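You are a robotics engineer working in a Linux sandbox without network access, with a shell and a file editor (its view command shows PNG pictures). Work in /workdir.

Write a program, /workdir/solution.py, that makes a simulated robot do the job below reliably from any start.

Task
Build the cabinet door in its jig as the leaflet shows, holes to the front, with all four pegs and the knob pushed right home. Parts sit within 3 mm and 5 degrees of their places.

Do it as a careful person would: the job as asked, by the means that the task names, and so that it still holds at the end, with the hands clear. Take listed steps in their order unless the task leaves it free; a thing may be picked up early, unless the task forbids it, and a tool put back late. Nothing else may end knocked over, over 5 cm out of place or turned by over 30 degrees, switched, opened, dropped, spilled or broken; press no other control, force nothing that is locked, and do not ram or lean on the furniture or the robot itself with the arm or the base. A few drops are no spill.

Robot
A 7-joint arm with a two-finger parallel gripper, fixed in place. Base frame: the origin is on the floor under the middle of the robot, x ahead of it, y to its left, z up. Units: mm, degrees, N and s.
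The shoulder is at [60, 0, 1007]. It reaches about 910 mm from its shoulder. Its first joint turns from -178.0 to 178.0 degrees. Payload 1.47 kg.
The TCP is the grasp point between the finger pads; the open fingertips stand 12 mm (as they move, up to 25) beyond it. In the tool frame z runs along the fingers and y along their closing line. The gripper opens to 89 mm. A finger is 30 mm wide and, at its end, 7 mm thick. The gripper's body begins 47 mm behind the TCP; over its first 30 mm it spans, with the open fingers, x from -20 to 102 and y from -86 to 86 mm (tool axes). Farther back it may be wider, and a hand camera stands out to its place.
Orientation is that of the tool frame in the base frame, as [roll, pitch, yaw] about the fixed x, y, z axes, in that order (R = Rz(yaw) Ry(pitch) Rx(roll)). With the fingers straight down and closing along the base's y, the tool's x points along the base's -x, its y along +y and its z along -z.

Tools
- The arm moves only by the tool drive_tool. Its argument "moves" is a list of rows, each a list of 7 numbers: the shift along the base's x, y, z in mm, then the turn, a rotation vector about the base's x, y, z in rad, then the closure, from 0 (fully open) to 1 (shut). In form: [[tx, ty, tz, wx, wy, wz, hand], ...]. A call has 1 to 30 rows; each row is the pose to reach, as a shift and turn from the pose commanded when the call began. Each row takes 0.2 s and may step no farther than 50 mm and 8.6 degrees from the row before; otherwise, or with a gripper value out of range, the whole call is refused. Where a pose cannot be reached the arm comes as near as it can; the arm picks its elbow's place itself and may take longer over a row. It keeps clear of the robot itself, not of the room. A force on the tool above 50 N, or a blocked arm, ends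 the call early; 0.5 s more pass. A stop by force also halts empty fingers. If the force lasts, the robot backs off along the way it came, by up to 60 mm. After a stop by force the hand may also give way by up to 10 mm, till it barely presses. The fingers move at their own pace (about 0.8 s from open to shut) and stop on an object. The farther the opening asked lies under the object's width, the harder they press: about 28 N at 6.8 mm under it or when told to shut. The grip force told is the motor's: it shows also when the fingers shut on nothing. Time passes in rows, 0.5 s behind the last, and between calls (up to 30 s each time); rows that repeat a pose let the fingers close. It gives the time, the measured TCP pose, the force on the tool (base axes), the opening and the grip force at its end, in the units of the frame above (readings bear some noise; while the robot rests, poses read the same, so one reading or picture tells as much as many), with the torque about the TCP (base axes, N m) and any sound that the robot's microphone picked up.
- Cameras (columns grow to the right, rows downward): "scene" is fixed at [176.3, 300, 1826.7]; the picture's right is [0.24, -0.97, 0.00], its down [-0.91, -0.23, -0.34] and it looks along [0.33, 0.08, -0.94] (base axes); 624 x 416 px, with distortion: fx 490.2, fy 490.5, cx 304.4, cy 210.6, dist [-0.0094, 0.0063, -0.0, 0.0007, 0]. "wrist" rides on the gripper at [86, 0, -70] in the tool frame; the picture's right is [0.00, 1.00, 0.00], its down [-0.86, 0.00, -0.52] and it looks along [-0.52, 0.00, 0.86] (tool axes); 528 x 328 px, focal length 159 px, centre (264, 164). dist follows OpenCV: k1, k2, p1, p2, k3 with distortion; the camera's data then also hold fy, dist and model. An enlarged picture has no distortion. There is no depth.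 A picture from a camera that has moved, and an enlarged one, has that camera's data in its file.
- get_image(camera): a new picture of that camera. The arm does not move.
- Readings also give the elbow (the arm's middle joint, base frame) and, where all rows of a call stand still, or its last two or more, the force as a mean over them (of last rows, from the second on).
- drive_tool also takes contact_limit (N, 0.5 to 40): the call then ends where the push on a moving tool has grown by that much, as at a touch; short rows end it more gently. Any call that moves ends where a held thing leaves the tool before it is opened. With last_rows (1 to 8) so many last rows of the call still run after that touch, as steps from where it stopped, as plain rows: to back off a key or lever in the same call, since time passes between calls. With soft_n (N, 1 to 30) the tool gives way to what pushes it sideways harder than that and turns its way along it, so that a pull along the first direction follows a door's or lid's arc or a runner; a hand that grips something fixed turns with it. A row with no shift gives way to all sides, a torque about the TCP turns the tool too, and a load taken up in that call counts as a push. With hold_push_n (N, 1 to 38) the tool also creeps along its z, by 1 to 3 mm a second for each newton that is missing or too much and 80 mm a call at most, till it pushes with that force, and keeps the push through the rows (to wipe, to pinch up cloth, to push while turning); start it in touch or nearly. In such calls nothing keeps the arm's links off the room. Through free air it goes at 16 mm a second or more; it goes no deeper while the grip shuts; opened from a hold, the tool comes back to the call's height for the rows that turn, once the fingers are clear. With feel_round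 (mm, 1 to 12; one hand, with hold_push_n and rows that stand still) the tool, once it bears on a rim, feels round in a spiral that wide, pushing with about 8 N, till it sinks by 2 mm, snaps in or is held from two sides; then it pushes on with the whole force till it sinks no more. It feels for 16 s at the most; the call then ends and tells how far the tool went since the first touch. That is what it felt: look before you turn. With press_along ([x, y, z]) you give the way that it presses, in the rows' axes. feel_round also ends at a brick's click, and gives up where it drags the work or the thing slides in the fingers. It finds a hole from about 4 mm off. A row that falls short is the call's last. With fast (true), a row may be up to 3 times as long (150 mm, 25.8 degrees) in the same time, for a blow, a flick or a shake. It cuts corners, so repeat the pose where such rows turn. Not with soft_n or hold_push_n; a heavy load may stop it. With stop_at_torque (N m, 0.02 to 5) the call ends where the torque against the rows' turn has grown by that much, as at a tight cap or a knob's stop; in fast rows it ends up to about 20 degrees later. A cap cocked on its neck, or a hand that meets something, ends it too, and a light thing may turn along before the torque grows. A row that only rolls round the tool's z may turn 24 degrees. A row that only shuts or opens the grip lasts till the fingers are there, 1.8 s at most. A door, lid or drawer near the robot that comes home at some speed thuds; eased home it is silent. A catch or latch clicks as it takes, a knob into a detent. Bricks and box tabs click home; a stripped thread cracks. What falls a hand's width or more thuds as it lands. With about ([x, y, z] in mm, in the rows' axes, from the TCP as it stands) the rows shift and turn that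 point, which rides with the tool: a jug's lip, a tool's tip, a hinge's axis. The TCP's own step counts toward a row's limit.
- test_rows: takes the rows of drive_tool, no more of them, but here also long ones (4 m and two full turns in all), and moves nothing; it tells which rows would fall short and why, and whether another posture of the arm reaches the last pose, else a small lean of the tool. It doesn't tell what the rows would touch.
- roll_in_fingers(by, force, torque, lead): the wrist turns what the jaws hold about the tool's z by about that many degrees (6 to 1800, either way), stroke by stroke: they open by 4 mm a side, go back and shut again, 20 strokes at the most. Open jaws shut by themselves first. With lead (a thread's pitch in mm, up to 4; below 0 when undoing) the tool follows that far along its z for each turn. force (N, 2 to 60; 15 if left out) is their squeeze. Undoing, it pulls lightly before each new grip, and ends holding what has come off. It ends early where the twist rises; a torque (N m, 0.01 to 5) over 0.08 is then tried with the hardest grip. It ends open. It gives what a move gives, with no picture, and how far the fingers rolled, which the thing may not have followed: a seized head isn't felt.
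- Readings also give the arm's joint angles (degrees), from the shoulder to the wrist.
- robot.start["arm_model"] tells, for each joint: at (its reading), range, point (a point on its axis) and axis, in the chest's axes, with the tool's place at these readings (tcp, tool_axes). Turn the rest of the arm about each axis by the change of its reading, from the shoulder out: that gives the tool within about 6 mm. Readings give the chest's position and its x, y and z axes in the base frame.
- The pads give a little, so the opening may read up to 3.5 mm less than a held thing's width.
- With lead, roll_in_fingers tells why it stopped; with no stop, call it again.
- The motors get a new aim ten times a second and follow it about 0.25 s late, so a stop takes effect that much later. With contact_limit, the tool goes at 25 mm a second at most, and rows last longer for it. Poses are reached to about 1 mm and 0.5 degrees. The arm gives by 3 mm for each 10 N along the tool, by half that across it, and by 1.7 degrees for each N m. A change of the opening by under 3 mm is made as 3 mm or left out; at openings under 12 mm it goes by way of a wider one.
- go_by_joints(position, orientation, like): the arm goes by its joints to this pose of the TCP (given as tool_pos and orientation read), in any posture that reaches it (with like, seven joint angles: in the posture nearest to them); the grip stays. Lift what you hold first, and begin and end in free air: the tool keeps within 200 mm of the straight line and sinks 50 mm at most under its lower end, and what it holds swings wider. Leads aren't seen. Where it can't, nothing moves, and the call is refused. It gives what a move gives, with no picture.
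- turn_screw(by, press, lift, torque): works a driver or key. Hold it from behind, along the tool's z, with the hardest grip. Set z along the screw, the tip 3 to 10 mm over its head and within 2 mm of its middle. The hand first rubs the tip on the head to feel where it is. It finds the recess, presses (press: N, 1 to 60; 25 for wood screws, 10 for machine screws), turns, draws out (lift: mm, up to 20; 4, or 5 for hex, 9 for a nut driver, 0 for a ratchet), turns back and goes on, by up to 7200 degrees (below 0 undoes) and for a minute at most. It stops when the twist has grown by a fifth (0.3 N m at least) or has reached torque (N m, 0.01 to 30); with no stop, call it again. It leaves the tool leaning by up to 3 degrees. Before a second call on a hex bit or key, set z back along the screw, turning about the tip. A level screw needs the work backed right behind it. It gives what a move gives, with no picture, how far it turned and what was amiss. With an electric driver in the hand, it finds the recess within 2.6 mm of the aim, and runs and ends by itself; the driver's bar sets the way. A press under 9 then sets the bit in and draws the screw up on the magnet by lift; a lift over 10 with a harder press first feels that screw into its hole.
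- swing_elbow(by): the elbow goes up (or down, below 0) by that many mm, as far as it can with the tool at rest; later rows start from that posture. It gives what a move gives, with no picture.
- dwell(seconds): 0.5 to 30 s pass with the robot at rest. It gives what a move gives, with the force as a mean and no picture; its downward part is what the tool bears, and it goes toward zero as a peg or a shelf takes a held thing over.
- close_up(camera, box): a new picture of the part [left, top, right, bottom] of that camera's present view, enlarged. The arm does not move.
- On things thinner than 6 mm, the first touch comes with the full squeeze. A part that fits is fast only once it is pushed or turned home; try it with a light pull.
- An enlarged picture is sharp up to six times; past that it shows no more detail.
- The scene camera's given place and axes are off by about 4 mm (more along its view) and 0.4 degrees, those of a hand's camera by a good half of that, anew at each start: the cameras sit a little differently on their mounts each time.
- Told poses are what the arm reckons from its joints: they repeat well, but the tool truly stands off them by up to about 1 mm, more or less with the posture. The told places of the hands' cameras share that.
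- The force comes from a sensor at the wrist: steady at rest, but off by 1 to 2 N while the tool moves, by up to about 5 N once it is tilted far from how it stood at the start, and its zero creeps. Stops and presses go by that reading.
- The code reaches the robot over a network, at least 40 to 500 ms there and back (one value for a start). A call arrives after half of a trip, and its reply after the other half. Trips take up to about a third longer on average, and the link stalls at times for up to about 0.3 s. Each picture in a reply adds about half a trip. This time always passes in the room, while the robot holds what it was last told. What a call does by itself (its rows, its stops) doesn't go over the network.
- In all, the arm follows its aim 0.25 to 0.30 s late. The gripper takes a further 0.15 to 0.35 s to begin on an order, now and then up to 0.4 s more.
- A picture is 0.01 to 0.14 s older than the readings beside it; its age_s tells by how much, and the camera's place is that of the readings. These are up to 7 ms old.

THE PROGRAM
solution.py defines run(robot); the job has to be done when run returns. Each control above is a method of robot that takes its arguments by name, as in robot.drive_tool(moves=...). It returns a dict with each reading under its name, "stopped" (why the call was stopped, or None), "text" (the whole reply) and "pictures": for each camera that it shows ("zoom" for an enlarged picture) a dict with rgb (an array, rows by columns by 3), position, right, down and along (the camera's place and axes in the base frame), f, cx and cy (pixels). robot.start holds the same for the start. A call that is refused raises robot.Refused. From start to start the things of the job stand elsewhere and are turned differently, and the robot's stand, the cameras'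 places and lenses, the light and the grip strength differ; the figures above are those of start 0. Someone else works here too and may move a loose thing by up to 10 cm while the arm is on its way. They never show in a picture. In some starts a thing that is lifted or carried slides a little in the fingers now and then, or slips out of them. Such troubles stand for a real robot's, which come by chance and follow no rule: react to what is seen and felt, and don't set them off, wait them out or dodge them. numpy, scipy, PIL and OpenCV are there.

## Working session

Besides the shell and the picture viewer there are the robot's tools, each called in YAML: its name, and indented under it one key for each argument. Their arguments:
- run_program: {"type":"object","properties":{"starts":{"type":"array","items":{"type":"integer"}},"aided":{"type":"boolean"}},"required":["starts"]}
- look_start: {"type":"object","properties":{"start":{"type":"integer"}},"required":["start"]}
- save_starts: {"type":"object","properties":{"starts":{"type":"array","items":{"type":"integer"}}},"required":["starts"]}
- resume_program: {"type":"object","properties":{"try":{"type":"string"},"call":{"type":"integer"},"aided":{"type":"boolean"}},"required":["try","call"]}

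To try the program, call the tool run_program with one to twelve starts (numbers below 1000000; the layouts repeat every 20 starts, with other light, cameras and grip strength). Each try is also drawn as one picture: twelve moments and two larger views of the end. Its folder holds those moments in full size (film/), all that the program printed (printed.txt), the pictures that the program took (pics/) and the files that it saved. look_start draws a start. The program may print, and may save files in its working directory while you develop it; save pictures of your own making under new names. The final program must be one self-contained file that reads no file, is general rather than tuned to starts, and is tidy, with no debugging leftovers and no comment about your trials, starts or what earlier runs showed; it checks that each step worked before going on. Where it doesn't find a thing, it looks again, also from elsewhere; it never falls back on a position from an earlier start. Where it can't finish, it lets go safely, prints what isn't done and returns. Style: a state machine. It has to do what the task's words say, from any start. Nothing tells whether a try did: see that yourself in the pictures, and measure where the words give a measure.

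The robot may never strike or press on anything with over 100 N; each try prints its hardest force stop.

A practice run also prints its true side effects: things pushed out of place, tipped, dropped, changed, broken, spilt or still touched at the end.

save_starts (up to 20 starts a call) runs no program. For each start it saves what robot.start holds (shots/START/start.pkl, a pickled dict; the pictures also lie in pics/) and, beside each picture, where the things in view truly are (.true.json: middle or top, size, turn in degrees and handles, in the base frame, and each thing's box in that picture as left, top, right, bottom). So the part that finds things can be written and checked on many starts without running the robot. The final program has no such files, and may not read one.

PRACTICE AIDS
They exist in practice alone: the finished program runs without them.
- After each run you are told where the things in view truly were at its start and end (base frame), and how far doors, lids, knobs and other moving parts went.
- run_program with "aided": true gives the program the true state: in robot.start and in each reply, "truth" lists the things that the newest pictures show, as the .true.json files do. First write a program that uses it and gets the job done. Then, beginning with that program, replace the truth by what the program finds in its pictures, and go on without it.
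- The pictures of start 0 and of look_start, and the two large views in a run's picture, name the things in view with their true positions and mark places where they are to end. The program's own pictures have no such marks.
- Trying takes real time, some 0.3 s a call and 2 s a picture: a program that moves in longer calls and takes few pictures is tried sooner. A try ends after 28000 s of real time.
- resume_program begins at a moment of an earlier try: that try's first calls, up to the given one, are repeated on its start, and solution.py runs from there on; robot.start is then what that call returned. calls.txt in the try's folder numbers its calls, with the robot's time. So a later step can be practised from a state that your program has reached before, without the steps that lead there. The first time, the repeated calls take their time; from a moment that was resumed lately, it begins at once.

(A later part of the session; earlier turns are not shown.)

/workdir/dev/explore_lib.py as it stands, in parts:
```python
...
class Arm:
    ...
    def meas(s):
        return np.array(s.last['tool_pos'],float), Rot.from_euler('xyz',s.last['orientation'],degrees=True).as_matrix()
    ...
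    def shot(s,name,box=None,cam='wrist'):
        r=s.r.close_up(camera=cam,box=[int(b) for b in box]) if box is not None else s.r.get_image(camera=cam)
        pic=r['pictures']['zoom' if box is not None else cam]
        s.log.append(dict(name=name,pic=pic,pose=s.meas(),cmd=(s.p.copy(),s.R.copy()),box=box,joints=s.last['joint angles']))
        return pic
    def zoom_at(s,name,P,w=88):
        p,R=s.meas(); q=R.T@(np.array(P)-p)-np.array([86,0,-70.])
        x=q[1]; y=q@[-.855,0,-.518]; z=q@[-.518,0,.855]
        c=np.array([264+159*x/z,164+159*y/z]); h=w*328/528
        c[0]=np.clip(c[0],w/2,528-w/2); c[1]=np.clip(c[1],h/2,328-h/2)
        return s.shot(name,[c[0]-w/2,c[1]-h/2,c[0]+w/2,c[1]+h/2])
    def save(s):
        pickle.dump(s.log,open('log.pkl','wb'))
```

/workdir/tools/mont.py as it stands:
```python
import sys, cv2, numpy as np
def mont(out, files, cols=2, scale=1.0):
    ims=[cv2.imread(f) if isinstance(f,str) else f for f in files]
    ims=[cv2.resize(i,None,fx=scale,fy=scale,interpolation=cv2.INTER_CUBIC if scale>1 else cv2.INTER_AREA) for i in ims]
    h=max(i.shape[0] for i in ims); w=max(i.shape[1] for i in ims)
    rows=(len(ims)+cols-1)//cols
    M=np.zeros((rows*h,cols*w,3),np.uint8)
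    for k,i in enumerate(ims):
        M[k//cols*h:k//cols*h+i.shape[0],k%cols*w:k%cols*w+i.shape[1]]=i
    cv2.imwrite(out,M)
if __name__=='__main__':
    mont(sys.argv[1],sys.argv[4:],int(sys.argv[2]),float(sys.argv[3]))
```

```bash
cd /workdir; mkdir -p src; cat > src/10_geom.py <<'EOF'
import itertools

import cv2
import numpy as np
from scipy import ndimage
from scipy.spatial import ConvexHull
from scipy.spatial.transform import Rotation


# ---------------------------------------------------------------------------
# Poses: 4 x 4 matrices, in mm; angles in degrees
# ---------------------------------------------------------------------------

X, Y, Z = np.eye(3)


def shift(x=0.0, y=0.0, z=0.0):
    pose = np.eye(4)
    pose[:3, 3] = x, y, z
    return pose


def turn(axis, degrees):
    return nudge([0, 0, 0, *(np.asarray(axis) * degrees)])


def nudge(six):
    """The pose of a shift (first three) and a rotation vector (last three)."""
    pose = shift(*six[:3])
    pose[:3, :3] = cv2.Rodrigues(np.radians(np.array(six[3:], float)))[0]
    return pose


def six_of(pose):
    return np.r_[pose[:3, 3], Rotation.from_matrix(pose[:3, :3]).as_rotvec(degrees=True)]


def inv(pose):
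    back = np.eye(4)
    back[:3, :3] = pose[:3, :3].T
    back[:3, 3] = -pose[:3, :3].T @ pose[:3, 3]
    return back


def apply(pose, points):
    return np.asarray(points) @ pose[:3, :3].T + pose[:3, 3]


def frame(x, y, z, origin):
    pose = shift(*origin)
    pose[:3, :3] = Rotation.from_matrix(np.column_stack([x, y, z])).as_matrix()
    return pose


def unit(vector):
    return vector / np.maximum(np.linalg.norm(vector, axis=-1, keepdims=True), 1e-9)


def heading(vector):
    return np.degrees(np.arctan2(vector[1], vector[0]))


def apart(a, b):
    """How far two poses are from each other, in mm and in degrees."""
    six = six_of(inv(a) @ b)
    return np.linalg.norm(six[:3]), np.linalg.norm(six[3:])


EOF
cat > src/40_kin.py <<'EOF'
# ---------------------------------------------------------------------------
# The arm's kinematics
# ---------------------------------------------------------------------------

class Kinematics:
    EASE = np.array([0.1, 0.1, 1.0, 0.1, 0.45, 0.1, 0.05])    # dislike of each joint's departure
    EASY = np.array([0.0, 20.0, 0.0, 100.0, 0.0, 50.0, 0.0])

    def __init__(self, start):
        model = start['arm_model']
        chest = frame(*start['chest axes'], start['chest position'])
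        self.at = np.array(model['at'])
        self.low, self.high = np.array(model['range']).T
        self.points = apply(chest, model['point'])
        self.axes = unit(np.array(model['axis'])) @ chest[:3, :3].T
        self.tool = chest @ frame(*model['tool_axes'], model['tcp'])

    def forward(self, joints):
        """The tool's pose, and a point and the axis of each joint."""
        pose, points, axes = np.eye(4), [], []
        for point, axis, angle in zip(self.points, self.axes, joints - self.at):
            points.append(apply(pose, point))
            axes.append(pose[:3, :3] @ axis)
            step = turn(axis, angle)
            step[:3, 3] = point - step[:3, :3] @ point
            pose = pose @ step
        return pose @ self.tool, np.array(points), np.array(axes)

    def strain(self, joints):
        """Residuals that grow in awkward postures and near the joints' ends, and their slopes."""
        over = joints - np.clip(joints, self.low + 22, self.high - 22)
        residuals = np.r_[self.EASE * (joints - self.EASY), 3 * over]
        return residuals, np.vstack([np.diag(self.EASE), np.diag(3.0 * (over != 0))])

    def solve(self, goal, joints):
        """The easiest posture for a pose that is found from these joints, or None."""
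        joints = np.array(joints, float)
        for _ in range(40):
            pose, points, axes = self.forward(joints)
            miss = np.r_[goal[:3, 3] - pose[:3, 3], 5 * six_of(goal @ inv(pose))[3:]]
            slopes = np.vstack([np.radians(np.cross(axes, pose[:3, 3] - points)).T, 5 * axes.T])
            residuals, eases = self.strain(joints)
            normal = 30 * slopes.T @ slopes + eases.T @ eases + 0.5 * np.eye(7)
            step = np.linalg.solve(normal, 30 * slopes.T @ miss - eases.T @ residuals)
            size = np.abs(step).max()
            joints += step * min(1.0, 25 / max(size, 1e-9))
            if size < 0.2:
                break
        inside = np.all(joints > self.low + 4) and np.all(joints < self.high - 4)
        return joints if inside and np.linalg.norm(miss) < 3 else None

    def postures(self, goal):
        """(cost, joints) of the postures that reach a pose, the easiest first."""
        bearing = heading(apply(goal, [0, 0, -200]) - self.points[0])
        found = []
        for roll in (-120, 120):
            joints = self.solve(goal, [bearing, 20, 0, 100, 0, 50, roll])
            if joints is not None and all(np.abs(joints - other).max() > 10 for _, other in found):
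                found.append((np.linalg.norm(self.strain(joints)[0]), joints))
        return sorted(found, key=lambda entry: entry[0])


EOF
cat > /tmp/t.py <<'EOF'
exec(open('src/10_geom.py').read()); exec(open('src/40_kin.py').read())
import pickle,time
np.set_printoptions(precision=1,suppress=True,linewidth=150)
s=pickle.load(open('shots/0/start.pkl','rb'))
K=Kinematics(s)
L=pickle.load(open('runs/003_start0/log.pkl','rb'))
for l in L[::5]:
    T=K.forward(np.array(l['joints']))[0]; print(T[:3,3]-l['pose'][0], six_of(inv(T)@frame(*l['pose'][1].T,l['pose'][0]))[3:])
D=frame(-Y,-X,-Z,[0,0,0])
t=time.time()
for yaw,du,dv in [(-45,0,0),(-45,150,-100),(-45,0,-150),(-45,100,-150),(-90,-50,-100),(-45,150,0)]:
    print('stand',yaw,du,dv)
    for name,u,v,z,tilt in [('peg',200,515,785,25),('peg',320,515,785,25),('LL',-127,635,830,25),('LR',127,635,830,25),('UL',-127,635,970,25),('UR',127,635,970,25)]:
        G=turn(Z,yaw)@shift(u+du,v+dv,z)@turn(X,tilt)@D
        print('  ',name,[(round(c),q.round().astype(int).tolist()) for c,q in K.postures(G)])
print(time.time()-t)
EOF
python3 /tmp/t.py
```

```text
[-0.  -0.5  0.1] [-0.1 -0.1  0. ]
[-0.5 -0.1 -0.7] [-0.1 -0.1  0.1]
[-0.1  0.6  0.2] [0.  0.1 0. ]
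[-0.9  0.9 -0.7] [ 0.1 -0.   0. ]
[-0.6 -0.   0.2] [ 0.  -0.   0.1]
[-0.1 -0.1 -0.4] [-0.1 -0.1  0. ]
stand -45 0 0
   peg [(29, [22, 17, 10, 137, 57, 4, 109]), (51, [-25, 26, 40, 137, -58, 3, -158])]
   peg [(23, [7, 24, 8, 126, 46, 13, 106]), (85, [-54, 52, 63, 123, -72, 26, -168])]
   LL [(14, [64, 26, -4, 115, -20, 15, -145]), (66, [112, 41, -52, 112, 54, 24, 163])]
   LR [(14, [41, 23, -4, 120, 21, 12, 154]), (47, [-3, 30, 38, 118, -42, 16, -159])]
   UL [(12, [62, 13, 0, 109, -13, 35, -153]), (93, [128, 42, -80, 106, 51, 47, 166])]
   UR [(33, [51, 10, -16, 114, 12, 32, 162]), (82, [-31, 28, 74, 112, -39, 39, -163])]
stand -45 150 -100
   peg [(28, [0, 15, 5, 136, 59, 17, 85])]
   peg [(21, [-13, 27, 6, 117, 42, 26, 90])]
   LL [(24, [28, 9, 15, 143, -27, 3, -156]), (39, [84, 11, -31, 143, 32, 4, 158])]
   LR [(19, [15, 16, 5, 129, 37, 15, 120]), (85, [-53, 46, 70, 125, -66, 28, -165])]
   UL [(51, [83, -13, -35, 137, -17, 29, -164]), (64, [-8, -18, 54, 136, 26, 31, 163])]
   UR [(12, [16, 1, 0, 123, 20, 35, 137])]
stand -45 0 -150
   peg [(41, [25, -1, 0, 158, 89, 8, 73]), (108, [88, -65, -97, 159, -98, 41, -153])]
   peg [(31, [2, 8, 2, 146, 67, 17, 76])]
   LL [(24, [65, 6, -2, 143, -47, 10, -117]), (83, [150, 31, -73, 141, 63, 16, 160])]
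   LR [(21, [37, 2, 2, 150, 39, 4, 135])]
   UL [(14, [67, -13, 2, 139, -18, 32, -143]), (75, [-32, -96, 61, 132, 87, 93, 152])]
   UR [(18, [23, -19, 9, 144, 16, 31, 156]), (68, [96, -37, -60, 142, -45, 40, -160])]
stand -45 100 -150
   peg [(33, [5, 6, 2, 149, 70, 16, 75])]
   peg [(25, [-12, 18, 5, 132, 52, 23, 80])]
   LL [(20, [50, 2, -1, 151, -36, 3, -140])]
   LR [(23, [22, 7, 3, 142, 46, 11, 115]), (84, [-61, 35, 74, 140, -65, 19, -161])]
   UL [(23, [69, -20, -14, 145, -17, 31, -157]), (63, [-3, -34, 56, 143, 41, 38, 160])]
   UR [(12, [20, -12, -1, 137, 19, 33, 140]), (76, [121, -96, -62, 130, -87, 93, -154])]
stand -90 -50 -100
   peg [(41, [-16, 3, 0, 153, 88, 7, 77]), (108, [50, -79, -96, 155, -103, 55, -151])]
   peg [(31, [-39, 10, 3, 143, 67, 15, 80])]
   LL [(21, [22, 10, -4, 137, -41, 11, -123]), (78, [95, 33, -67, 135, 61, 18, 161])]
   LR [(17, [-9, 7, 3, 145, 30, 4, 144]), (61, [-72, 15, 55, 144, -44, 5, -158])]
   UL [(12, [22, -7, 1, 132, -18, 32, -144]), (76, [-83, -96, 62, 126, 90, 94, 153])]
   UR [(24, [-24, -13, 14, 139, 15, 30, 158]), (73, [60, -32, -66, 136, -43, 38, -159])]
stand -45 150 0
   peg [(22, [4, 26, 8, 122, 43, 15, 106])]
   peg [(17, [-6, 37, 7, 103, 32, 26, 106])]
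   LL [(25, [28, 24, 17, 121, -29, 12, -156]), (34, [74, 25, -25, 121, 33, 13, 157])]
   LR [(14, [18, 30, 5, 109, 22, 19, 138]), (80, [-32, 52, 61, 105, -61, 33, -167])]
   UL [(59, [13, 10, 35, 116, -13, 32, -168]), (73, [103, 16, -59, 115, 23, 33, 166])]
   UR [(10, [20, 17, 1, 103, 15, 38, 146]), (102, [-40, 51, 83, 99, -56, 54, -171])]
0.24117493629455566
```

```bash
cd /workdir; cat > dev/e2.py <<'EOF'
def run(robot):
    np.set_printoptions(precision=1,suppress=True,linewidth=150)
    a=Arm(robot); K=Kinematics(robot.start)
    mr=[t for t in robot.start['truth'] if t['name']=='middle rail'][0]
    Bn=shift(*mr['centre'][:2],0)@turn(Z,mr['yaw'])@shift(245,-625,0)
    D=frame(-Y,-X,-Z,[0,0,0])
    W=lambda *p: apply(Bn,p)
    def T(u,v,z,yaw=0,tilt=0,side=0): return Bn@shift(u,v,z)@turn(X,side)@turn(Z,yaw)@turn(X,tilt)@D
    def jump(G):
        c,q=K.postures(G)[0]; t=a.last['time']; t0=time.time()
        try:
            a.last=robot.go_by_joints(position=G[:3,3].tolist(),orientation=Rot.from_matrix(G[:3,:3]).as_euler('xyz',degrees=True).tolist(),like=q.tolist())
        except robot.Refused as e:
            print('refused',e); return go(G)
        a.p,a.R=G[:3,3].copy(),G[:3,:3].copy()
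        print('jump',q,a.last['joint angles'],a.meas()[0]-a.p,round(a.last['time']-t,1),round(time.time()-t0,1),[l for l in a.last['text'].split('\n') if l.split(':')[0] not in a.last])
    def go(G,**k):
        a.go(G[:3,3],G[:3,:3],**k); print('go',a.last['joint angles'],a.meas()[0]-a.p,[l for l in a.last['text'].split('\n') if l.split(':')[0] not in a.last])
    def jig():
        a.shot('jig')
        for u in (-100,100): a.zoom_at('jig',W(u,680,785),150)
    for yaw in (-90,180,90,0):
        o=turn(Z,yaw)[:2,:2]@[0,20]
        jump(T(o[0],670+o[1],960,yaw)); jig()
        go(T(o[0],670+o[1],880,yaw)); jig()
    go(T(0,620,880,0,25)); jig()
    go(T(0,560,860,0,0)); a.shot('st')
    for u in (-120,0,100): a.zoom_at('st',W(u,550,770),150)
    go(T(200,560,920,0,0))
    go(T(280,560,850,0,0)); a.shot('peg'); a.zoom_at('peg',W(230,545,760),120); a.zoom_at('peg',W(350,545,760),120)
    go(T(280,500,820,0,25)); a.shot('peg'); a.zoom_at('peg',W(230,545,760),120); a.zoom_at('peg',W(350,545,760),120); a.zoom_at('peg',W(280,545,766),88)
    go(T(280,560,960,0,0)); a.shot('panel'); a.zoom_at('panel',W(260,660,790),160)
    jump(T(280,640,960,90)); a.shot('panel'); a.zoom_at('panel',W(260,675,790),160)
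    go(T(280,545,960,90))
    go(T(330,545,815,90)); a.shot('peg'); a.zoom_at('peg',W(300,545,766),88); a.zoom_at('peg',W(372,545,766),88)
    go(T(430,545,810,90,30)); a.shot('peg'); a.zoom_at('peg',W(372,545,770),88)
    go(T(280,545,1000,90))
    jump(T(-245,625,1000,90)); a.shot('rail'); a.zoom_at('rail',W(-245,625,780),160); a.zoom_at('rail',W(-245,625,880),88)
    jump(T(-245,520,1000,0,10)); a.shot('rail'); a.zoom_at('rail',W(-245,600,800),200)
    # the hand, seen from the scene camera
    sc=robot.start['pictures']['scene']
    def scene_zoom(name,P,w):
        d=P-sc['position']; z=d@sc['along']; c=np.array([sc['cx']+sc['f']*(d@sc['right'])/z,sc['cy']+sc['f']*(d@sc['down'])/z]); h=w*2/3
        c=np.clip(c,[w/2,h/2],[624-w/2,416-h/2])
        a.shot(name,[c[0]-w/2,c[1]-h/2,c[0]+w/2,c[1]+h/2],'scene')
    jump(T(0,650,1050,180)); G=T(0,680,1100,180,-90); go(G)
    for h in (0,0.5,0.78,1):
        go(G,hand=h); a.shot('hand%g'%a.last['finger_gap']); a.shot('handz%g'%a.last['finger_gap'],[144,178,384,328]); scene_zoom('hs%g'%a.last['finger_gap'],apply(G,[0,0,-60]),240)
    G=G@turn(Z,90); go(G); scene_zoom('hs0',apply(G,[0,0,-100]),300); scene_zoom('hs0',apply(G,[30,0,-40]),160)
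    a.save()
EOF
cat src/10_geom.py src/40_kin.py dev/explore_lib.py dev/e2.py > solution.py
```

```text
(no output)
```

run_program:
  starts: [0,3,4]
  aided: true

```text
start 0: the program ran to its end; ended at 121 s after 94 calls; force stops 0; side effects: none; picture: runs/004_start0/film.png
truly, at the start (base frame, mm): hinge stile middle [404.0, 416.0, 762.0], turned -43.0 degrees; knob stile middle [344.0, 390.0, 762.0], turned -48.0 degrees; end rail middle [212.0, 559.0, 829.0], turned -45.0 degrees; middle rail middle [269.0, 615.0, 829.0], turned -45.0 degrees; end rail middle [325.0, 672.0, 829.0], turned 135.0 degrees; door panel middle [636.0, 269.0, 808.0], turned -45.0 degrees; door panel middle [686.0, 318.0, 808.0], turned -45.0 degrees; square peg middle [527.0, 244.0, 766.0], turned -45.0 degrees; square peg middle [550.0, 215.0, 766.0], turned -43.0 degrees; square peg middle [583.0, 187.0, 766.0], turned -45.0 degrees; square peg middle [607.0, 159.0, 766.0], turned -42.0 degrees; wooden knob middle [649.0, 122.0, 772.0], turned -45.0 degrees
truly, at the end (base frame, mm): hinge stile middle [404.0, 416.0, 762.0], turned -43.0 degrees; knob stile middle [344.0, 390.0, 762.0], turned -48.0 degrees; end rail middle [212.0, 559.0, 829.0], turned -45.0 degrees; middle rail middle [269.0, 615.0, 829.0], turned -45.0 degrees; end rail middle [325.0, 672.0, 829.0], turned 135.0 degrees; door panel middle [636.0, 269.0, 808.0], turned -45.0 degrees; door panel middle [686.0, 318.0, 808.0], turned -45.0 degrees; square peg middle [527.0, 244.0, 766.0], turned -45.0 degrees; square peg middle [550.0, 215.0, 766.0], turned -43.0 degrees; square peg middle [583.0, 187.0, 766.0], turned -45.0 degrees; square peg middle [607.0, 159.0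, 766.0], turned -42.0 degrees; wooden knob middle [649.0, 122.0, 772.0], turned -45.0 degrees
jump [ 46.9  32.5   0.2  73.4  -0.1  74.1 -87.9] [45.8, 32.4, 1.7, 73.5, -0.7, 74.1, -87.5] [-0.8  0.4  0.4] 2.7 1.5 []
go [45.4, 35.3, 2.2, 82.2, -1.5, 62.5, -87.1] [-0.  -0.1  0.4] []
jump [48.8 28.   0.2 80.4 -0.1 71.6  4. ] [48.7, 28.0, 0.3, 80.4, 0.0, 71.7, 4.1] [ 0.1 -0.1  0.1] 4.9 1.6 []
go [48.3, 31.4, 0.8, 88.3, -0.3, 60.4, 4.2] [-0.2  0.4  0.3] []
jump [50.4 33.1  0.4 72.4 -0.2 74.5 95.8] [51.2, 33.1, -1.0, 72.2, 0.8, 74.6, 95.2] [ 0.4 -0.2  0.6] 5.1 1.8 []
go [51.4, 36.0, -1.0, 80.9, 0.5, 63.2, 95.5] [-0.2 -0.   0.5] []
jump [  29.2   42.    33.3   63.8  -22.    80.  -165.5] [28.9, 42.4, 34.1, 63.3, -22.7, 80.5, -165.5] [0.4 0.3 0.7] 8.2 3.7 []
go [27.2, 44.8, 33.2, 73.0, -24.5, 69.2, -163.6] [ 1.1 -0.5  0.7] []
go [14.2, 17.6, 34.6, 123.0, -31.2, 19.6, -152.2] [ 0.6 -0.2  0.2] []
go [11.6, 21.5, 41.1, 113.9, -18.1, 51.0, -162.6] [ 0.  -0.4 -0.3] []
go [-27.1, 32.1, 66.3, 103.2, -32.1, 66.3, -175.2] [-0.3  0.1  0.3] []
go [-30.8, 48.2, 66.2, 98.8, -48.1, 66.4, -175.2] [-0.3  0.1  0.1] []
go [-58.9, 42.9, 69.7, 131.4, -65.3, 23.9, -167.9] [-0.4 -0.2  0.5] []
go [-34.7, 49.3, 81.8, 89.5, -48.9, 84.0, -175.5] [-0.1 -0.   0.9] []
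jump [23.2 36.4  0.2 67.1 -0.1 76.5 68.4] [22.9, 36.6, 0.6, 66.7, -0.3, 76.9, 68.3] [-0.3  0.   0.1] 7.2 2.9 []
go [20.0, 16.7, -0.3, 97.0, 0.1, 66.3, 64.4] [-0.8  0.2 -0.6] []
go [16.5, 31.0, -1.5, 100.7, 1.0, 48.5, 59.5] [-0.6  0.1 -0.2] []
go [-2.3, 73.6, 6.3, 27.5, 14.9, 100.5, 45.4] [-0.1  0.5  0. ] []
go [17.4, 16.0, 2.6, 91.4, -0.9, 72.8, 65.0] [ 0.3 -0.6 -0.9] []
jump [ 71.   39.1   0.3  56.2  -0.2  84.7 116.3] [70.7, 38.9, 0.9, 56.8, -0.5, 84.4, 116.5] [-0.7  0.2 -1.4] 2.2 1.5 []
jump [  77.3    9.3    0.7  102.5   -6.4   59.9 -144.2] [70.8, 9.3, 7.7, 102.6, -7.8, 60.0, -143.4] [ 0.2 -0.4  0.2] 9.0 3.7 []
jump [48.9 28.7  0.1 64.5 -0.1 86.8  4. ] [49.5, 28.9, -0.8, 64.3, 0.4, 86.9, 3.7] [ 0.4  0.2 -0.4] 5.2 2.4 []
go [93.0, 25.6, -49.4, 129.0, 1.7, -55.8, 18.2] [ 1.  -0.  -0.1] []
go [93.2, 25.5, -49.5, 129.2, 1.8, -55.9, 18.0] [-0.4 -0.1  0. ] []
go [93.2, 25.5, -49.5, 129.2, 1.8, -55.9, 18.0] [-0.3 -0.1  0. ] []
go [93.2, 25.5, -49.5, 129.2, 1.8, -55.9, 18.0] [-0.3 -0.1  0. ] []
go [93.2, 25.5, -49.5, 129.2, 1.8, -55.9, 18.0] [-0.3 -0.1  0. ] []
go [71.8, 19.4, -22.9, 128.9, 6.0, -56.2, 94.3] [-0.3  0.4  0.5] []

start 3: the program ran to its end; ended at 66 s after 94 calls; force stops 0; side effects: none; picture: runs/004_start3/film.png
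truly, at the start (base frame, mm): hinge stile middle [433.0, 281.0, 762.0], turned -42.0 degrees; knob stile middle [371.0, 244.0, 762.0], turned -45.0 degrees; end rail middle [212.0, 417.0, 829.0], turned -45.0 degrees; middle rail middle [269.0, 474.0, 829.0], turned -45.0 degrees; end rail middle [325.0, 530.0, 829.0], turned 135.0 degrees; door panel middle [636.0, 127.0, 808.0], turned -45.0 degrees; door panel middle [686.0, 177.0, 808.0], turned -45.0 degrees; square peg middle [526.0, 104.0, 766.0], turned -39.0 degrees; square peg middle [566.0, 61.0, 766.0], turned -46.0 degrees; square peg middle [583.0, 46.0, 766.0], turned -45.0 degrees; square peg middle [612.0, 18.0, 766.0], turned -45.0 degrees; wooden knob middle [649.0, -20.0, 772.0], turned -45.0 degrees
truly, at the end (base frame, mm): hinge stile middle [433.0, 281.0, 762.0], turned -42.0 degrees; knob stile middle [371.0, 244.0, 762.0], turned -45.0 degrees; end rail middle [212.0, 417.0, 829.0], turned -45.0 degrees; middle rail middle [269.0, 474.0, 829.0], turned -45.0 degrees; end rail middle [325.0, 530.0, 829.0], turned 135.0 degrees; door panel middle [636.0, 127.0, 808.0], turned -45.0 degrees; door panel middle [686.0, 177.0, 808.0], turned -45.0 degrees; square peg middle [526.0, 104.0, 766.0], turned -39.0 degrees; square peg middle [566.0, 61.0, 766.0], turned -46.0 degrees; square peg middle [583.0, 46.0, 766.0], turned -45.0 degrees; square peg middle [612.0, 18.0, 766.0], turned -45.0 degrees; wooden knob middle [649.0, -20.0, 772.0], turned -45.0 degrees
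jump [ 36.4  12.5   0.3 102.6  -0.1  64.9 -98.3] [34.9, 12.7, 1.8, 102.3, -0.4, 65.3, -98.3] [ 0.9 -0.8 -0.3] 1.4 0.8 []
go [34.5, 17.5, 2.4, 109.4, -0.9, 53.2, -97.8] [0.3 0.5 0.4] []
jump [ 38.3   8.2   0.2 108.2  -0.   63.6  -6.4] [42.3, 8.1, -3.8, 108.4, 0.4, 63.4, -6.7] [-0.2  0.2  0.2] 3.2 1.5 []
go [37.5, 13.3, 1.1, 115.3, -0.5, 51.2, -6.2] [ 0.2 -0.3  0.3] []
jump [ 40.5  11.6   0.5 103.7  -0.1  64.6  86. ] [41.8, 11.5, -0.8, 103.9, -0.1, 64.4, 85.8] [-0.1  0.3  0.4] 3.3 1.5 []
go [41.5, 16.6, -0.6, 110.6, -0.1, 52.9, 86.2] [-0.1  0.5  0.5] []
jump [ 65.3  18.  -30.4  97.8   9.9  66.8 167. ] [64.7, 17.8, -29.6, 97.9, 9.6, 66.6, 167.6] [ 0.5 -0.   0.2] 2.9 1.5 []
go [63.4, 22.7, -27.6, 105.1, 12.7, 55.2, 165.4] [-0.2 -0.3 -0.4] []
go [67.6, -2.1, -29.3, 145.4, 9.7, 11.7, 164.1] [-0.2 -0.6 -0.3] []
go [65.2, -0.3, -28.0, 136.4, -0.2, 43.8, 172.4] [-0.8 -0.3  0.7] []
go [54.2, 9.1, -42.7, 116.7, 7.6, 56.7, 142.7] [ 0.4  0.2 -0.1] []
go [41.3, 25.9, -39.1, 109.8, 20.8, 51.5, 126.8] [ 0.3 -0.2 -0.4] []
go [26.8, 12.9, -28.2, 133.8, 57.3, 28.1, 84.8] [-0.1  0.3  0.1] []
go [38.4, 15.9, -36.3, 101.6, 10.2, 65.8, 134.0] [-0.7 -0.5 -0.9] []
jump [10.9 26.3 -0.1 83.   0.  70.7 55.8] [11.5, 26.3, -0.8, 83.0, 0.2, 70.7, 55.6] [ 0.3 -0.1 -0.3] 2.8 1.4 []
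go [7.7, 10.9, -2.9, 104.7, 0.5, 64.2, 49.7] [ 0.3 -0.  -0.1] []
go [4.5, 27.6, -3.7, 106.3, 2.2, 46.1, 44.6] [-0.  -0.2 -0.6] []
go [-11.8, 74.0, 2.9, 25.3, 12.7, 103.4, 34.8] [-6.1  5.9  0.5] []
go [6.5, 7.3, 0.2, 102.9, -2.2, 68.3, 52.5] [-6.6  6.3  0.9] []
jump [ 65.5   8.1   0.7 101.6  -0.1  70.2 111.3] [63.5, 8.1, 3.2, 101.6, -0.7, 70.2, 111.7] [-1.4  0.8  0.5] 2.0 1.2 []
jump [  72.5  -16.9    1.   131.3   -5.3   56.9 -148.9] [73.7, -16.8, 0.0, 131.2, -5.7, 57.1, -148.4] [-0.5  0.4  0.1] 6.5 3.1 []
jump [38.3  6.2  0.2 95.8 -0.  77.9 -6.4] [37.4, 6.3, 1.2, 95.8, -0.1, 78.0, -6.3] [ 0.1 -0.1  0. ] 4.0 1.8 []
go [135.8, -26.9, -92.7, 150.0, -2.0, -60.2, -25.9] [ 0.3  0.1 -0.5] []
go [135.7, -26.9, -92.6, 149.9, -2.0, -60.1, -25.8] [ 0.4 -0.1 -0.1] []
go [135.7, -26.9, -92.6, 149.9, -2.0, -60.1, -25.8] [ 0.4 -0.1 -0.1] []
go [135.7, -26.9, -92.6, 149.9, -2.0, -60.1, -25.8] [ 0.4 -0.1 -0.1] []
go [135.7, -26.9, -92.6, 149.9, -2.0, -60.1, -25.8] [ 0.4 -0.1 -0.2] []
go [140.3, -64.8, -78.5, 148.6, 15.4, -64.3, 17.5] [-0.1 -0.2 -0.1] []

start 4: the program ran to its end; ended at 87 s after 94 calls; force stops 0; side effects: none; picture: runs/004_start4/film.png
truly, at the start (base frame, mm): hinge stile middle [505.0, 274.0, 762.0], turned -40.0 degrees; knob stile middle [440.0, 229.0, 762.0], turned -44.0 degrees; end rail middle [283.0, 417.0, 829.0], turned -45.0 degrees; middle rail middle [339.0, 474.0, 829.0], turned -45.0 degrees; end rail middle [396.0, 530.0, 829.0], turned 135.0 degrees; door panel middle [707.0, 127.0, 808.0], turned -45.0 degrees; door panel middle [757.0, 177.0, 808.0], turned -45.0 degrees; square peg middle [604.0, 103.0, 766.0], turned -47.0 degrees; square peg middle [634.0, 72.0, 766.0], turned -46.0 degrees; square peg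 middle [659.0, 43.0, 766.0], turned -48.0 degrees; square peg middle [681.0, 12.0, 766.0], turned -44.0 degrees; wooden knob middle [720.0, -20.0, 772.0], turned -45.0 degrees
truly, at the end (base frame, mm): hinge stile middle [505.0, 274.0, 762.0], turned -40.0 degrees; knob stile middle [440.0, 229.0, 762.0], turned -44.0 degrees; end rail middle [283.0, 417.0, 829.0], turned -45.0 degrees; middle rail middle [339.0, 474.0, 829.0], turned -45.0 degrees; end rail middle [396.0, 530.0, 829.0], turned 135.0 degrees; door panel middle [707.0, 127.0, 808.0], turned -45.0 degrees; door panel middle [757.0, 177.0, 808.0], turned -45.0 degrees; square peg middle [604.0, 103.0, 766.0], turned -47.0 degrees; square peg middle [634.0, 72.0, 766.0], turned -46.0 degrees; square peg middle [659.0, 43.0, 766.0], turned -48.0 degrees; square peg middle [681.0, 12.0, 766.0], turned -44.0 degrees; wooden knob middle [720.0, -20.0, 772.0], turned -45.0 degrees
jump [  32.4   24.     0.2   86.4   -0.1   69.6 -102.4] [31.6, 24.0, 1.1, 86.4, -0.3, 69.6, -102.6] [ 0.2 -0.  -0.5] 5.3 3.0 []
go [31.1, 27.9, 1.7, 93.8, -0.7, 58.3, -102.2] [ 0.2 -0.1  0.6] []
jump [ 34.   19.1   0.2  93.4  -0.   67.4 -10.8] [34.4, 19.0, -0.3, 93.6, 0.1, 67.4, -10.9] [-0.3 -0.4  0.5] 3.8 1.4 []
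go [34.0, 23.4, 0.1, 100.7, -0.1, 55.8, -10.8] [ 0.8 -0.1  0.8] []
jump [36.1 22.5  0.3 88.6 -0.1 68.9 81.5] [38.1, 22.6, -2.0, 88.3, 0.6, 69.3, 81.1] [-0.4  0.5  0.6] 3.9 1.5 []
go [37.9, 26.5, -1.7, 96.0, 0.8, 57.4, 80.8] [0.7 0.1 0.4] []
jump [ 53.   29.4 -24.6  80.9  12.5  72.3 162.4] [51.7, 29.1, -22.6, 81.0, 11.4, 72.2, 163.2] [-0.3 -0.   0.2] 3.6 1.5 []
go [51.5, 32.8, -21.3, 88.6, 13.2, 61.1, 161.8] [ 0.7  0.6 -0.1] []
go [52.2, 8.2, -18.1, 132.3, 24.8, 16.8, 147.3] [-1.  -0.1  0. ] []
go [54.9, 10.7, -23.5, 123.7, 5.8, 46.6, 162.8] [ 0.4 -0.9  0.4] []
go [38.7, 22.1, -31.2, 99.5, 12.6, 62.0, 138.3] [-0.2  0.4  0.4] []
go [27.7, 36.5, -28.5, 90.2, 19.7, 58.3, 128.5] [0.6 0.1 0.2] []
go [13.3, 22.5, -16.0, 119.1, 50.7, 31.3, 91.9] [-0.2  0.3  0.2] []
go [25.7, 29.9, -27.5, 80.9, 14.0, 72.5, 132.2] [-0.2 -0.4 -0.1] []
jump [ 9.8 45.1 -0.1 52.7  0.1 82.2 54.7] [10.6, 44.8, -1.6, 53.3, 1.0, 81.7, 54.3] [-0.1  0.2 -0.4] 3.2 1.5 []
go [6.8, 24.6, -2.9, 85.6, 1.2, 69.6, 48.8] [-0.3  0.1  0.1] []
go [3.7, 40.0, -3.4, 85.3, 2.5, 54.5, 44.7] [0.5 0.7 1.7] []
go [-6.3, 68.7, 1.1, 33.8, 8.9, 89.8, 38.2] [-33.4  33.7   2.2] []
go [15.9, 11.4, -4.1, 99.7, -12.3, 61.8, 62.1] [-33.7  32.2   1.8] []
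jump [ 59.   14.5   0.6  93.3  -0.1  72.2 104.6] [58.0, 14.2, 1.9, 93.7, -0.6, 71.7, 105.0] [-1.1  0.5  0. ] 1.9 1.1 []
jump [  71.5  -12.1   -6.7  126.9   -5.8   55.8 -157.2] [71.1, -12.1, -6.4, 126.9, -5.6, 55.9, -157.6] [-0.4 -0.1 -0.5] 7.8 3.4 []
jump [ 34.   18.2   0.2  80.   -0.   81.8 -10.8] [34.4, 18.3, -0.4, 79.9, 0.2, 81.8, -10.8] [ 0.1  0.2 -0.2] 4.5 2.2 []
go [41.7, -5.3, -10.2, 130.0, 157.4, 36.8, -162.3] [ 0.7 -0.   0.1] []
go [41.7, -5.4, -10.1, 130.1, 157.4, 36.8, -162.3] [-0.2  0.6 -0.3] []
go [41.7, -5.3, -10.1, 130.0, 157.4, 36.8, -162.3] [-0.1  0.6 -0.3] []
go [41.7, -5.3, -10.1, 130.0, 157.4, 36.8, -162.3] [-0.1  0.6 -0.3] []
go [41.7, -5.3, -10.1, 130.0, 157.4, 36.8, -162.3] [-0.1  0.6 -0.3] []
go [44.7, -5.5, -13.1, 130.2, 157.4, 36.8, -72.8] [-0.4  0.1 -0.7] []
```

```bash
cd /workdir; ls runs; cat runs/004*/printed.txt
```

```text
002_start0
003_start0
004_start0
004_start3
004_start4
jump [ 46.9  32.5   0.2  73.4  -0.1  74.1 -87.9] [45.8, 32.4, 1.7, 73.5, -0.7, 74.1, -87.5] [-0.8  0.4  0.4] 2.7 1.5 []
go [45.4, 35.3, 2.2, 82.2, -1.5, 62.5, -87.1] [-0.  -0.1  0.4] []
jump [48.8 28.   0.2 80.4 -0.1 71.6  4. ] [48.7, 28.0, 0.3, 80.4, 0.0, 71.7, 4.1] [ 0.1 -0.1  0.1] 4.9 1.6 []
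go [48.3, 31.4, 0.8, 88.3, -0.3, 60.4, 4.2] [-0.2  0.4  0.3] []
jump [50.4 33.1  0.4 72.4 -0.2 74.5 95.8] [51.2, 33.1, -1.0, 72.2, 0.8, 74.6, 95.2] [ 0.4 -0.2  0.6] 5.1 1.8 []
go [51.4, 36.0, -1.0, 80.9, 0.5, 63.2, 95.5] [-0.2 -0.   0.5] []
jump [  29.2   42.    33.3   63.8  -22.    80.  -165.5] [28.9, 42.4, 34.1, 63.3, -22.7, 80.5, -165.5] [0.4 0.3 0.7] 8.2 3.7 []
go [27.2, 44.8, 33.2, 73.0, -24.5, 69.2, -163.6] [ 1.1 -0.5  0.7] []
go [14.2, 17.6, 34.6, 123.0, -31.2, 19.6, -152.2] [ 0.6 -0.2  0.2] []
go [11.6, 21.5, 41.1, 113.9, -18.1, 51.0, -162.6] [ 0.  -0.4 -0.3] []
go [-27.1, 32.1, 66.3, 103.2, -32.1, 66.3, -175.2] [-0.3  0.1  0.3] []
go [-30.8, 48.2, 66.2, 98.8, -48.1, 66.4, -175.2] [-0.3  0.1  0.1] []
go [-58.9, 42.9, 69.7, 131.4, -65.3, 23.9, -167.9] [-0.4 -0.2  0.5] []
go [-34.7, 49.3, 81.8, 89.5, -48.9, 84.0, -175.5] [-0.1 -0.   0.9] []
jump [23.2 36.4  0.2 67.1 -0.1 76.5 68.4] [22.9, 36.6, 0.6, 66.7, -0.3, 76.9, 68.3] [-0.3  0.   0.1] 7.2 2.9 []
go [20.0, 16.7, -0.3, 97.0, 0.1, 66.3, 64.4] [-0.8  0.2 -0.6] []
go [16.5, 31.0, -1.5, 100.7, 1.0, 48.5, 59.5] [-0.6  0.1 -0.2] []
go [-2.3, 73.6, 6.3, 27.5, 14.9, 100.5, 45.4] [-0.1  0.5  0. ] []
go [17.4, 16.0, 2.6, 91.4, -0.9, 72.8, 65.0] [ 0.3 -0.6 -0.9] []
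jump [ 71.   39.1   0.3  56.2  -0.2  84.7 116.3] [70.7, 38.9, 0.9, 56.8, -0.5, 84.4, 116.5] [-0.7  0.2 -1.4] 2.2 1.5 []
jump [  77.3    9.3    0.7  102.5   -6.4   59.9 -144.2] [70.8, 9.3, 7.7, 102.6, -7.8, 60.0, -143.4] [ 0.2 -0.4  0.2] 9.0 3.7 []
jump [48.9 28.7  0.1 64.5 -0.1 86.8  4. ] [49.5, 28.9, -0.8, 64.3, 0.4, 86.9, 3.7] [ 0.4  0.2 -0.4] 5.2 2.4 []
go [93.0, 25.6, -49.4, 129.0, 1.7, -55.8, 18.2] [ 1.  -0.  -0.1] []
go [93.2, 25.5, -49.5, 129.2, 1.8, -55.9, 18.0] [-0.4 -0.1  0. ] []
go [93.2, 25.5, -49.5, 129.2, 1.8, -55.9, 18.0] [-0.3 -0.1  0. ] []
go [93.2, 25.5, -49.5, 129.2, 1.8, -55.9, 18.0] [-0.3 -0.1  0. ] []
go [93.2, 25.5, -49.5, 129.2, 1.8, -55.9, 18.0] [-0.3 -0.1  0. ] []
go [71.8, 19.4, -22.9, 128.9, 6.0, -56.2, 94.3] [-0.3  0.4  0.5] []
jump [ 36.4  12.5   0.3 102.6  -0.1  64.9 -98.3] [34.9, 12.7, 1.8, 102.3, -0.4, 65.3, -98.3] [ 0.9 -0.8 -0.3] 1.4 0.8 []
go [34.5, 17.5, 2.4, 109.4, -0.9, 53.2, -97.8] [0.3 0.5 0.4] []
jump [ 38.3   8.2   0.2 108.2  -0.   63.6  -6.4] [42.3, 8.1, -3.8, 108.4, 0.4, 63.4, -6.7] [-0.2  0.2  0.2] 3.2 1.5 []
go [37.5, 13.3, 1.1, 115.3, -0.5, 51.2, -6.2] [ 0.2 -0.3  0.3] []
jump [ 40.5  11.6   0.5 103.7  -0.1  64.6  86. ] [41.8, 11.5, -0.8, 103.9, -0.1, 64.4, 85.8] [-0.1  0.3  0.4] 3.3 1.5 []
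go [41.5, 16.6, -0.6, 110.6, -0.1, 52.9, 86.2] [-0.1  0.5  0.5] []
jump [ 65.3  18.  -30.4  97.8   9.9  66.8 167. ] [64.7, 17.8, -29.6, 97.9, 9.6, 66.6, 167.6] [ 0.5 -0.   0.2] 2.9 1.5 []
go [63.4, 22.7, -27.6, 105.1, 12.7, 55.2, 165.4] [-0.2 -0.3 -0.4] []
go [67.6, -2.1, -29.3, 145.4, 9.7, 11.7, 164.1] [-0.2 -0.6 -0.3] []
go [65.2, -0.3, -28.0, 136.4, -0.2, 43.8, 172.4] [-0.8 -0.3  0.7] []
go [54.2, 9.1, -42.7, 116.7, 7.6, 56.7, 142.7] [ 0.4  0.2 -0.1] []
go [41.3, 25.9, -39.1, 109.8, 20.8, 51.5, 126.8] [ 0.3 -0.2 -0.4] []
go [26.8, 12.9, -28.2, 133.8, 57.3, 28.1, 84.8] [-0.1  0.3  0.1] []
go [38.4, 15.9, -36.3, 101.6, 10.2, 65.8, 134.0] [-0.7 -0.5 -0.9] []
jump [10.9 26.3 -0.1 83.   0.  70.7 55.8] [11.5, 26.3, -0.8, 83.0, 0.2, 70.7, 55.6] [ 0.3 -0.1 -0.3] 2.8 1.4 []
go [7.7, 10.9, -2.9, 104.7, 0.5, 64.2, 49.7] [ 0.3 -0.  -0.1] []
go [4.5, 27.6, -3.7, 106.3, 2.2, 46.1, 44.6] [-0.  -0.2 -0.6] []
go [-11.8, 74.0, 2.9, 25.3, 12.7, 103.4, 34.8] [-6.1  5.9  0.5] []
go [6.5, 7.3, 0.2, 102.9, -2.2, 68.3, 52.5] [-6.6  6.3  0.9] []
jump [ 65.5   8.1   0.7 101.6  -0.1  70.2 111.3] [63.5, 8.1, 3.2, 101.6, -0.7, 70.2, 111.7] [-1.4  0.8  0.5] 2.0 1.2 []
jump [  72.5  -16.9    1.   131.3   -5.3   56.9 -148.9] [73.7, -16.8, 0.0, 131.2, -5.7, 57.1, -148.4] [-0.5  0.4  0.1] 6.5 3.1 []
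jump [38.3  6.2  0.2 95.8 -0.  77.9 -6.4] [37.4, 6.3, 1.2, 95.8, -0.1, 78.0, -6.3] [ 0.1 -0.1  0. ] 4.0 1.8 []
go [135.8, -26.9, -92.7, 150.0, -2.0, -60.2, -25.9] [ 0.3  0.1 -0.5] []
go [135.7, -26.9, -92.6, 149.9, -2.0, -60.1, -25.8] [ 0.4 -0.1 -0.1] []
go [135.7, -26.9, -92.6, 149.9, -2.0, -60.1, -25.8] [ 0.4 -0.1 -0.1] []
go [135.7, -26.9, -92.6, 149.9, -2.0, -60.1, -25.8] [ 0.4 -0.1 -0.1] []
go [135.7, -26.9, -92.6, 149.9, -2.0, -60.1, -25.8] [ 0.4 -0.1 -0.2] []
go [140.3, -64.8, -78.5, 148.6, 15.4, -64.3, 17.5] [-0.1 -0.2 -0.1] []
jump [  32.4   24.     0.2   86.4   -0.1   69.6 -102.4] [31.6, 24.0, 1.1, 86.4, -0.3, 69.6, -102.6] [ 0.2 -0.  -0.5] 5.3 3.0 []
go [31.1, 27.9, 1.7, 93.8, -0.7, 58.3, -102.2] [ 0.2 -0.1  0.6] []
jump [ 34.   19.1   0.2  93.4  -0.   67.4 -10.8] [34.4, 19.0, -0.3, 93.6, 0.1, 67.4, -10.9] [-0.3 -0.4  0.5] 3.8 1.4 []
go [34.0, 23.4, 0.1, 100.7, -0.1, 55.8, -10.8] [ 0.8 -0.1  0.8] []
jump [36.1 22.5  0.3 88.6 -0.1 68.9 81.5] [38.1, 22.6, -2.0, 88.3, 0.6, 69.3, 81.1] [-0.4  0.5  0.6] 3.9 1.5 []
go [37.9, 26.5, -1.7, 96.0, 0.8, 57.4, 80.8] [0.7 0.1 0.4] []
jump [ 53.   29.4 -24.6  80.9  12.5  72.3 162.4] [51.7, 29.1, -22.6, 81.0, 11.4, 72.2, 163.2] [-0.3 -0.   0.2] 3.6 1.5 []
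go [51.5, 32.8, -21.3, 88.6, 13.2, 61.1, 161.8] [ 0.7  0.6 -0.1] []
go [52.2, 8.2, -18.1, 132.3, 24.8, 16.8, 147.3] [-1.  -0.1  0. ] []
go [54.9, 10.7, -23.5, 123.7, 5.8, 46.6, 162.8] [ 0.4 -0.9  0.4] []
go [38.7, 22.1, -31.2, 99.5, 12.6, 62.0, 138.3] [-0.2  0.4  0.4] []
go [27.7, 36.5, -28.5, 90.2, 19.7, 58.3, 128.5] [0.6 0.1 0.2] []
go [13.3, 22.5, -16.0, 119.1, 50.7, 31.3, 91.9] [-0.2  0.3  0.2] []
go [25.7, 29.9, -27.5, 80.9, 14.0, 72.5, 132.2] [-0.2 -0.4 -0.1] []
jump [ 9.8 45.1 -0.1 52.7  0.1 82.2 54.7] [10.6, 44.8, -1.6, 53.3, 1.0, 81.7, 54.3] [-0.1  0.2 -0.4] 3.2 1.5 []
go [6.8, 24.6, -2.9, 85.6, 1.2, 69.6, 48.8] [-0.3  0.1  0.1] []
go [3.7, 40.0, -3.4, 85.3, 2.5, 54.5, 44.7] [0.5 0.7 1.7] []
go [-6.3, 68.7, 1.1, 33.8, 8.9, 89.8, 38.2] [-33.4  33.7   2.2] []
go [15.9, 11.4, -4.1, 99.7, -12.3, 61.8, 62.1] [-33.7  32.2   1.8] []
jump [ 59.   14.5   0.6  93.3  -0.1  72.2 104.6] [58.0, 14.2, 1.9, 93.7, -0.6, 71.7, 105.0] [-1.1  0.5  0. ] 1.9 1.1 []
jump [  71.5  -12.1   -6.7  126.9   -5.8   55.8 -157.2] [71.1, -12.1, -6.4, 126.9, -5.6, 55.9, -157.6] [-0.4 -0.1 -0.5] 7.8 3.4 []
jump [ 34.   18.2   0.2  80.   -0.   81.8 -10.8] [34.4, 18.3, -0.4, 79.9, 0.2, 81.8, -10.8] [ 0.1  0.2 -0.2] 4.5 2.2 []
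go [41.7, -5.3, -10.2, 130.0, 157.4, 36.8, -162.3] [ 0.7 -0.   0.1] []
go [41.7, -5.4, -10.1, 130.1, 157.4, 36.8, -162.3] [-0.2  0.6 -0.3] []
go [41.7, -5.3, -10.1, 130.0, 157.4, 36.8, -162.3] [-0.1  0.6 -0.3] []
go [41.7, -5.3, -10.1, 130.0, 157.4, 36.8, -162.3] [-0.1  0.6 -0.3] []
go [41.7, -5.3, -10.1, 130.0, 157.4, 36.8, -162.3] [-0.1  0.6 -0.3] []
go [44.7, -5.5, -13.1, 130.2, 157.4, 36.8, -72.8] [-0.4  0.1 -0.7] []
```

```bash
cd /workdir
cat > src/20_solids.py <<'EOF'
# ---------------------------------------------------------------------------
# Shapes: convex solids, and the edges that a camera sees of them
# ---------------------------------------------------------------------------

class Solid:
    """The convex hull of some corners."""

    def __init__(self, corners):
        hull = ConvexHull(corners)
        self.corners = hull.points[hull.vertices]
        self.planes = np.unique(hull.equations.round(5), axis=0)
        edges, sides = [], []
        for face, others in enumerate(hull.neighbors):
            for k, other in enumerate(others):
                normals = hull.equations[[face, other], :3]
                if face < other and normals[0] @ normals[1] < 0.9999:
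                    edges.append(hull.points[np.delete(hull.simplices[face], k)])
                    sides.append(normals)
        self.edges, self.sides = np.array(edges), np.array(sides)

    def distance(self, points):
        """About how far points lie outside; below zero inside."""
        return (points @ self.planes[:, :3].T + self.planes[:, 3]).max(axis=-1)

    def hides(self, eye, points, margin):
        at_eye = self.planes[:, :3] @ eye + self.planes[:, 3] - margin
        at_end = points @ self.planes[:, :3].T + self.planes[:, 3] - margin
        crossing = at_eye / (at_eye - at_end + 1e-12)
        enter = np.where(at_eye > 0, np.where(at_end > 0, 2.0, crossing), 0.0).max(axis=1)
        leave = np.where((at_eye <= 0) & (at_end > 0), crossing, 1.0).min(axis=1)
        return enter < leave


def box_corners(x, y, z):
    return np.array(list(itertools.product(x, y, z)), float)


def box(x, y, z):
    return Solid(box_corners(x, y, z))


def span(size, middle=0.0):
    return np.array([middle - size / 2, middle + size / 2])


def bevelled(x, y, z, inset, rise):
    """A box that is bevelled round its face at z[1]."""
    narrower = np.array([inset, -inset])
    brim = z[1] - np.sign(z[1] - z[0]) * rise
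    return Solid(np.vstack([box_corners(x, y, [z[0], brim]),
                            box_corners(x + narrower, y + narrower, [z[1]])]))


def loop(points):
    return np.stack([points, np.roll(points, -1, axis=0)], axis=1)


def rectangle(x, y, z):
    return loop(box_corners(x, y, z)[[0, 1, 3, 2]])


def ring(radius, y, count=24):
    angles = np.arange(count) * 2 * np.pi / count
    return np.column_stack([radius * np.cos(angles), np.full(count, y), radius * np.sin(angles)])


class Shape:
    """Solids, and lines on their faces such as the rims of holes."""

    def __init__(self, solids, lines=()):
        self.solids = solids
        self.corners = np.vstack([solid.corners for solid in solids])
        self.radius = np.linalg.norm(self.corners, axis=1).max()
        self.edges = np.concatenate([solid.edges for solid in solids] + list(lines))
        self.sides = np.concatenate([solid.sides for solid in solids] + [0 * line for line in lines])
        self.crease = np.sum(self.sides[:, 0] * self.sides[:, 1], axis=1) < 0.94

    def marks(self, spacing, eye=None):
        """Points along the edges (those that face an eye), and the edges' directions there."""
        edges = self.edges
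        if eye is not None:
            facing = np.einsum('esk,ek->es', self.sides, eye - edges[:, 0]) >= 0
            edges = edges[np.where(self.crease, facing.any(axis=1), facing[:, 0] != facing[:, 1])]
        runs = edges[:, 1] - edges[:, 0]
        counts = np.maximum(1, np.round((np.linalg.norm(runs, axis=1) / spacing) ** 0.8)).astype(int)
        edge = np.repeat(np.arange(len(edges)), counts)
        share = (np.arange(len(edge)) - (np.cumsum(counts) - counts)[edge] + 0.5) / counts[edge]
        return edges[edge, 0] + share[:, None] * runs[edge], unit(runs[edge])

    def distance(self, points):
        return np.min([solid.distance(points) for solid in self.solids], axis=0)

    def hides(self, eye, points, margin=-0.08):
        return np.any([solid.hides(eye, points, margin) for solid in self.solids], axis=0)


EOF
python3 - <<'EOF'
import pickle,sys,cv2
sys.path.insert(0,'tools'); from mont import mont
L=pickle.load(open('runs/004_start0/log.pkl','rb'))
print([(i,l['name']) for i,l in enumerate(L)])
mont('v/a.png',[L[i]['pic']['rgb'][...,::-1] for i in (-12,-6,-2,-1,-13,-7,-4)]+[l['pic']['rgb'][...,::-1] for l in L if l['name']=='peg' and l['box']][-3::2],3,1.0)
EOF
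```

```text
[(0, 'jig'), (1, 'jig'), (2, 'jig'), (3, 'jig'), (4, 'jig'), (5, 'jig'), (6, 'jig'), (7, 'jig'), (8, 'jig'), (9, 'jig'), (10, 'jig'), (11, 'jig'), (12, 'jig'), (13, 'jig'), (14, 'jig'), (15, 'jig'), (16, 'jig'), (17, 'jig'), (18, 'jig'), (19, 'jig'), (20, 'jig'), (21, 'jig'), (22, 'jig'), (23, 'jig'), (24, 'jig'), (25, 'jig'), (26, 'jig'), (27, 'st'), (28, 'st'), (29, 'st'), (30, 'st'), (31, 'peg'), (32, 'peg'), (33, 'peg'), (34, 'peg'), (35, 'peg'), (36, 'peg'), (37, 'peg'), (38, 'panel'), (39, 'panel'), (40, 'panel'), (41, 'panel'), (42, 'peg'), (43, 'peg'), (44, 'peg'), (45, 'peg'), (46, 'peg'), (47, 'rail'), (48, 'rail'), (49, 'rail'), (50, 'rail'), (51, 'rail'), (52, 'hand88.7'), (53, 'handz88.7'), (54, 'hs88.7'), (55, 'hand45.2'), (56, 'handz45.2'), (57, 'hs45.2'), (58, 'hand19.3'), (59, 'handz19.3'), (60, 'hs19.3'), (61, 'hand0'), (62, 'handz0'), (63, 'hs0'), (64, 'hs0'), (65, 'hs0')]
```

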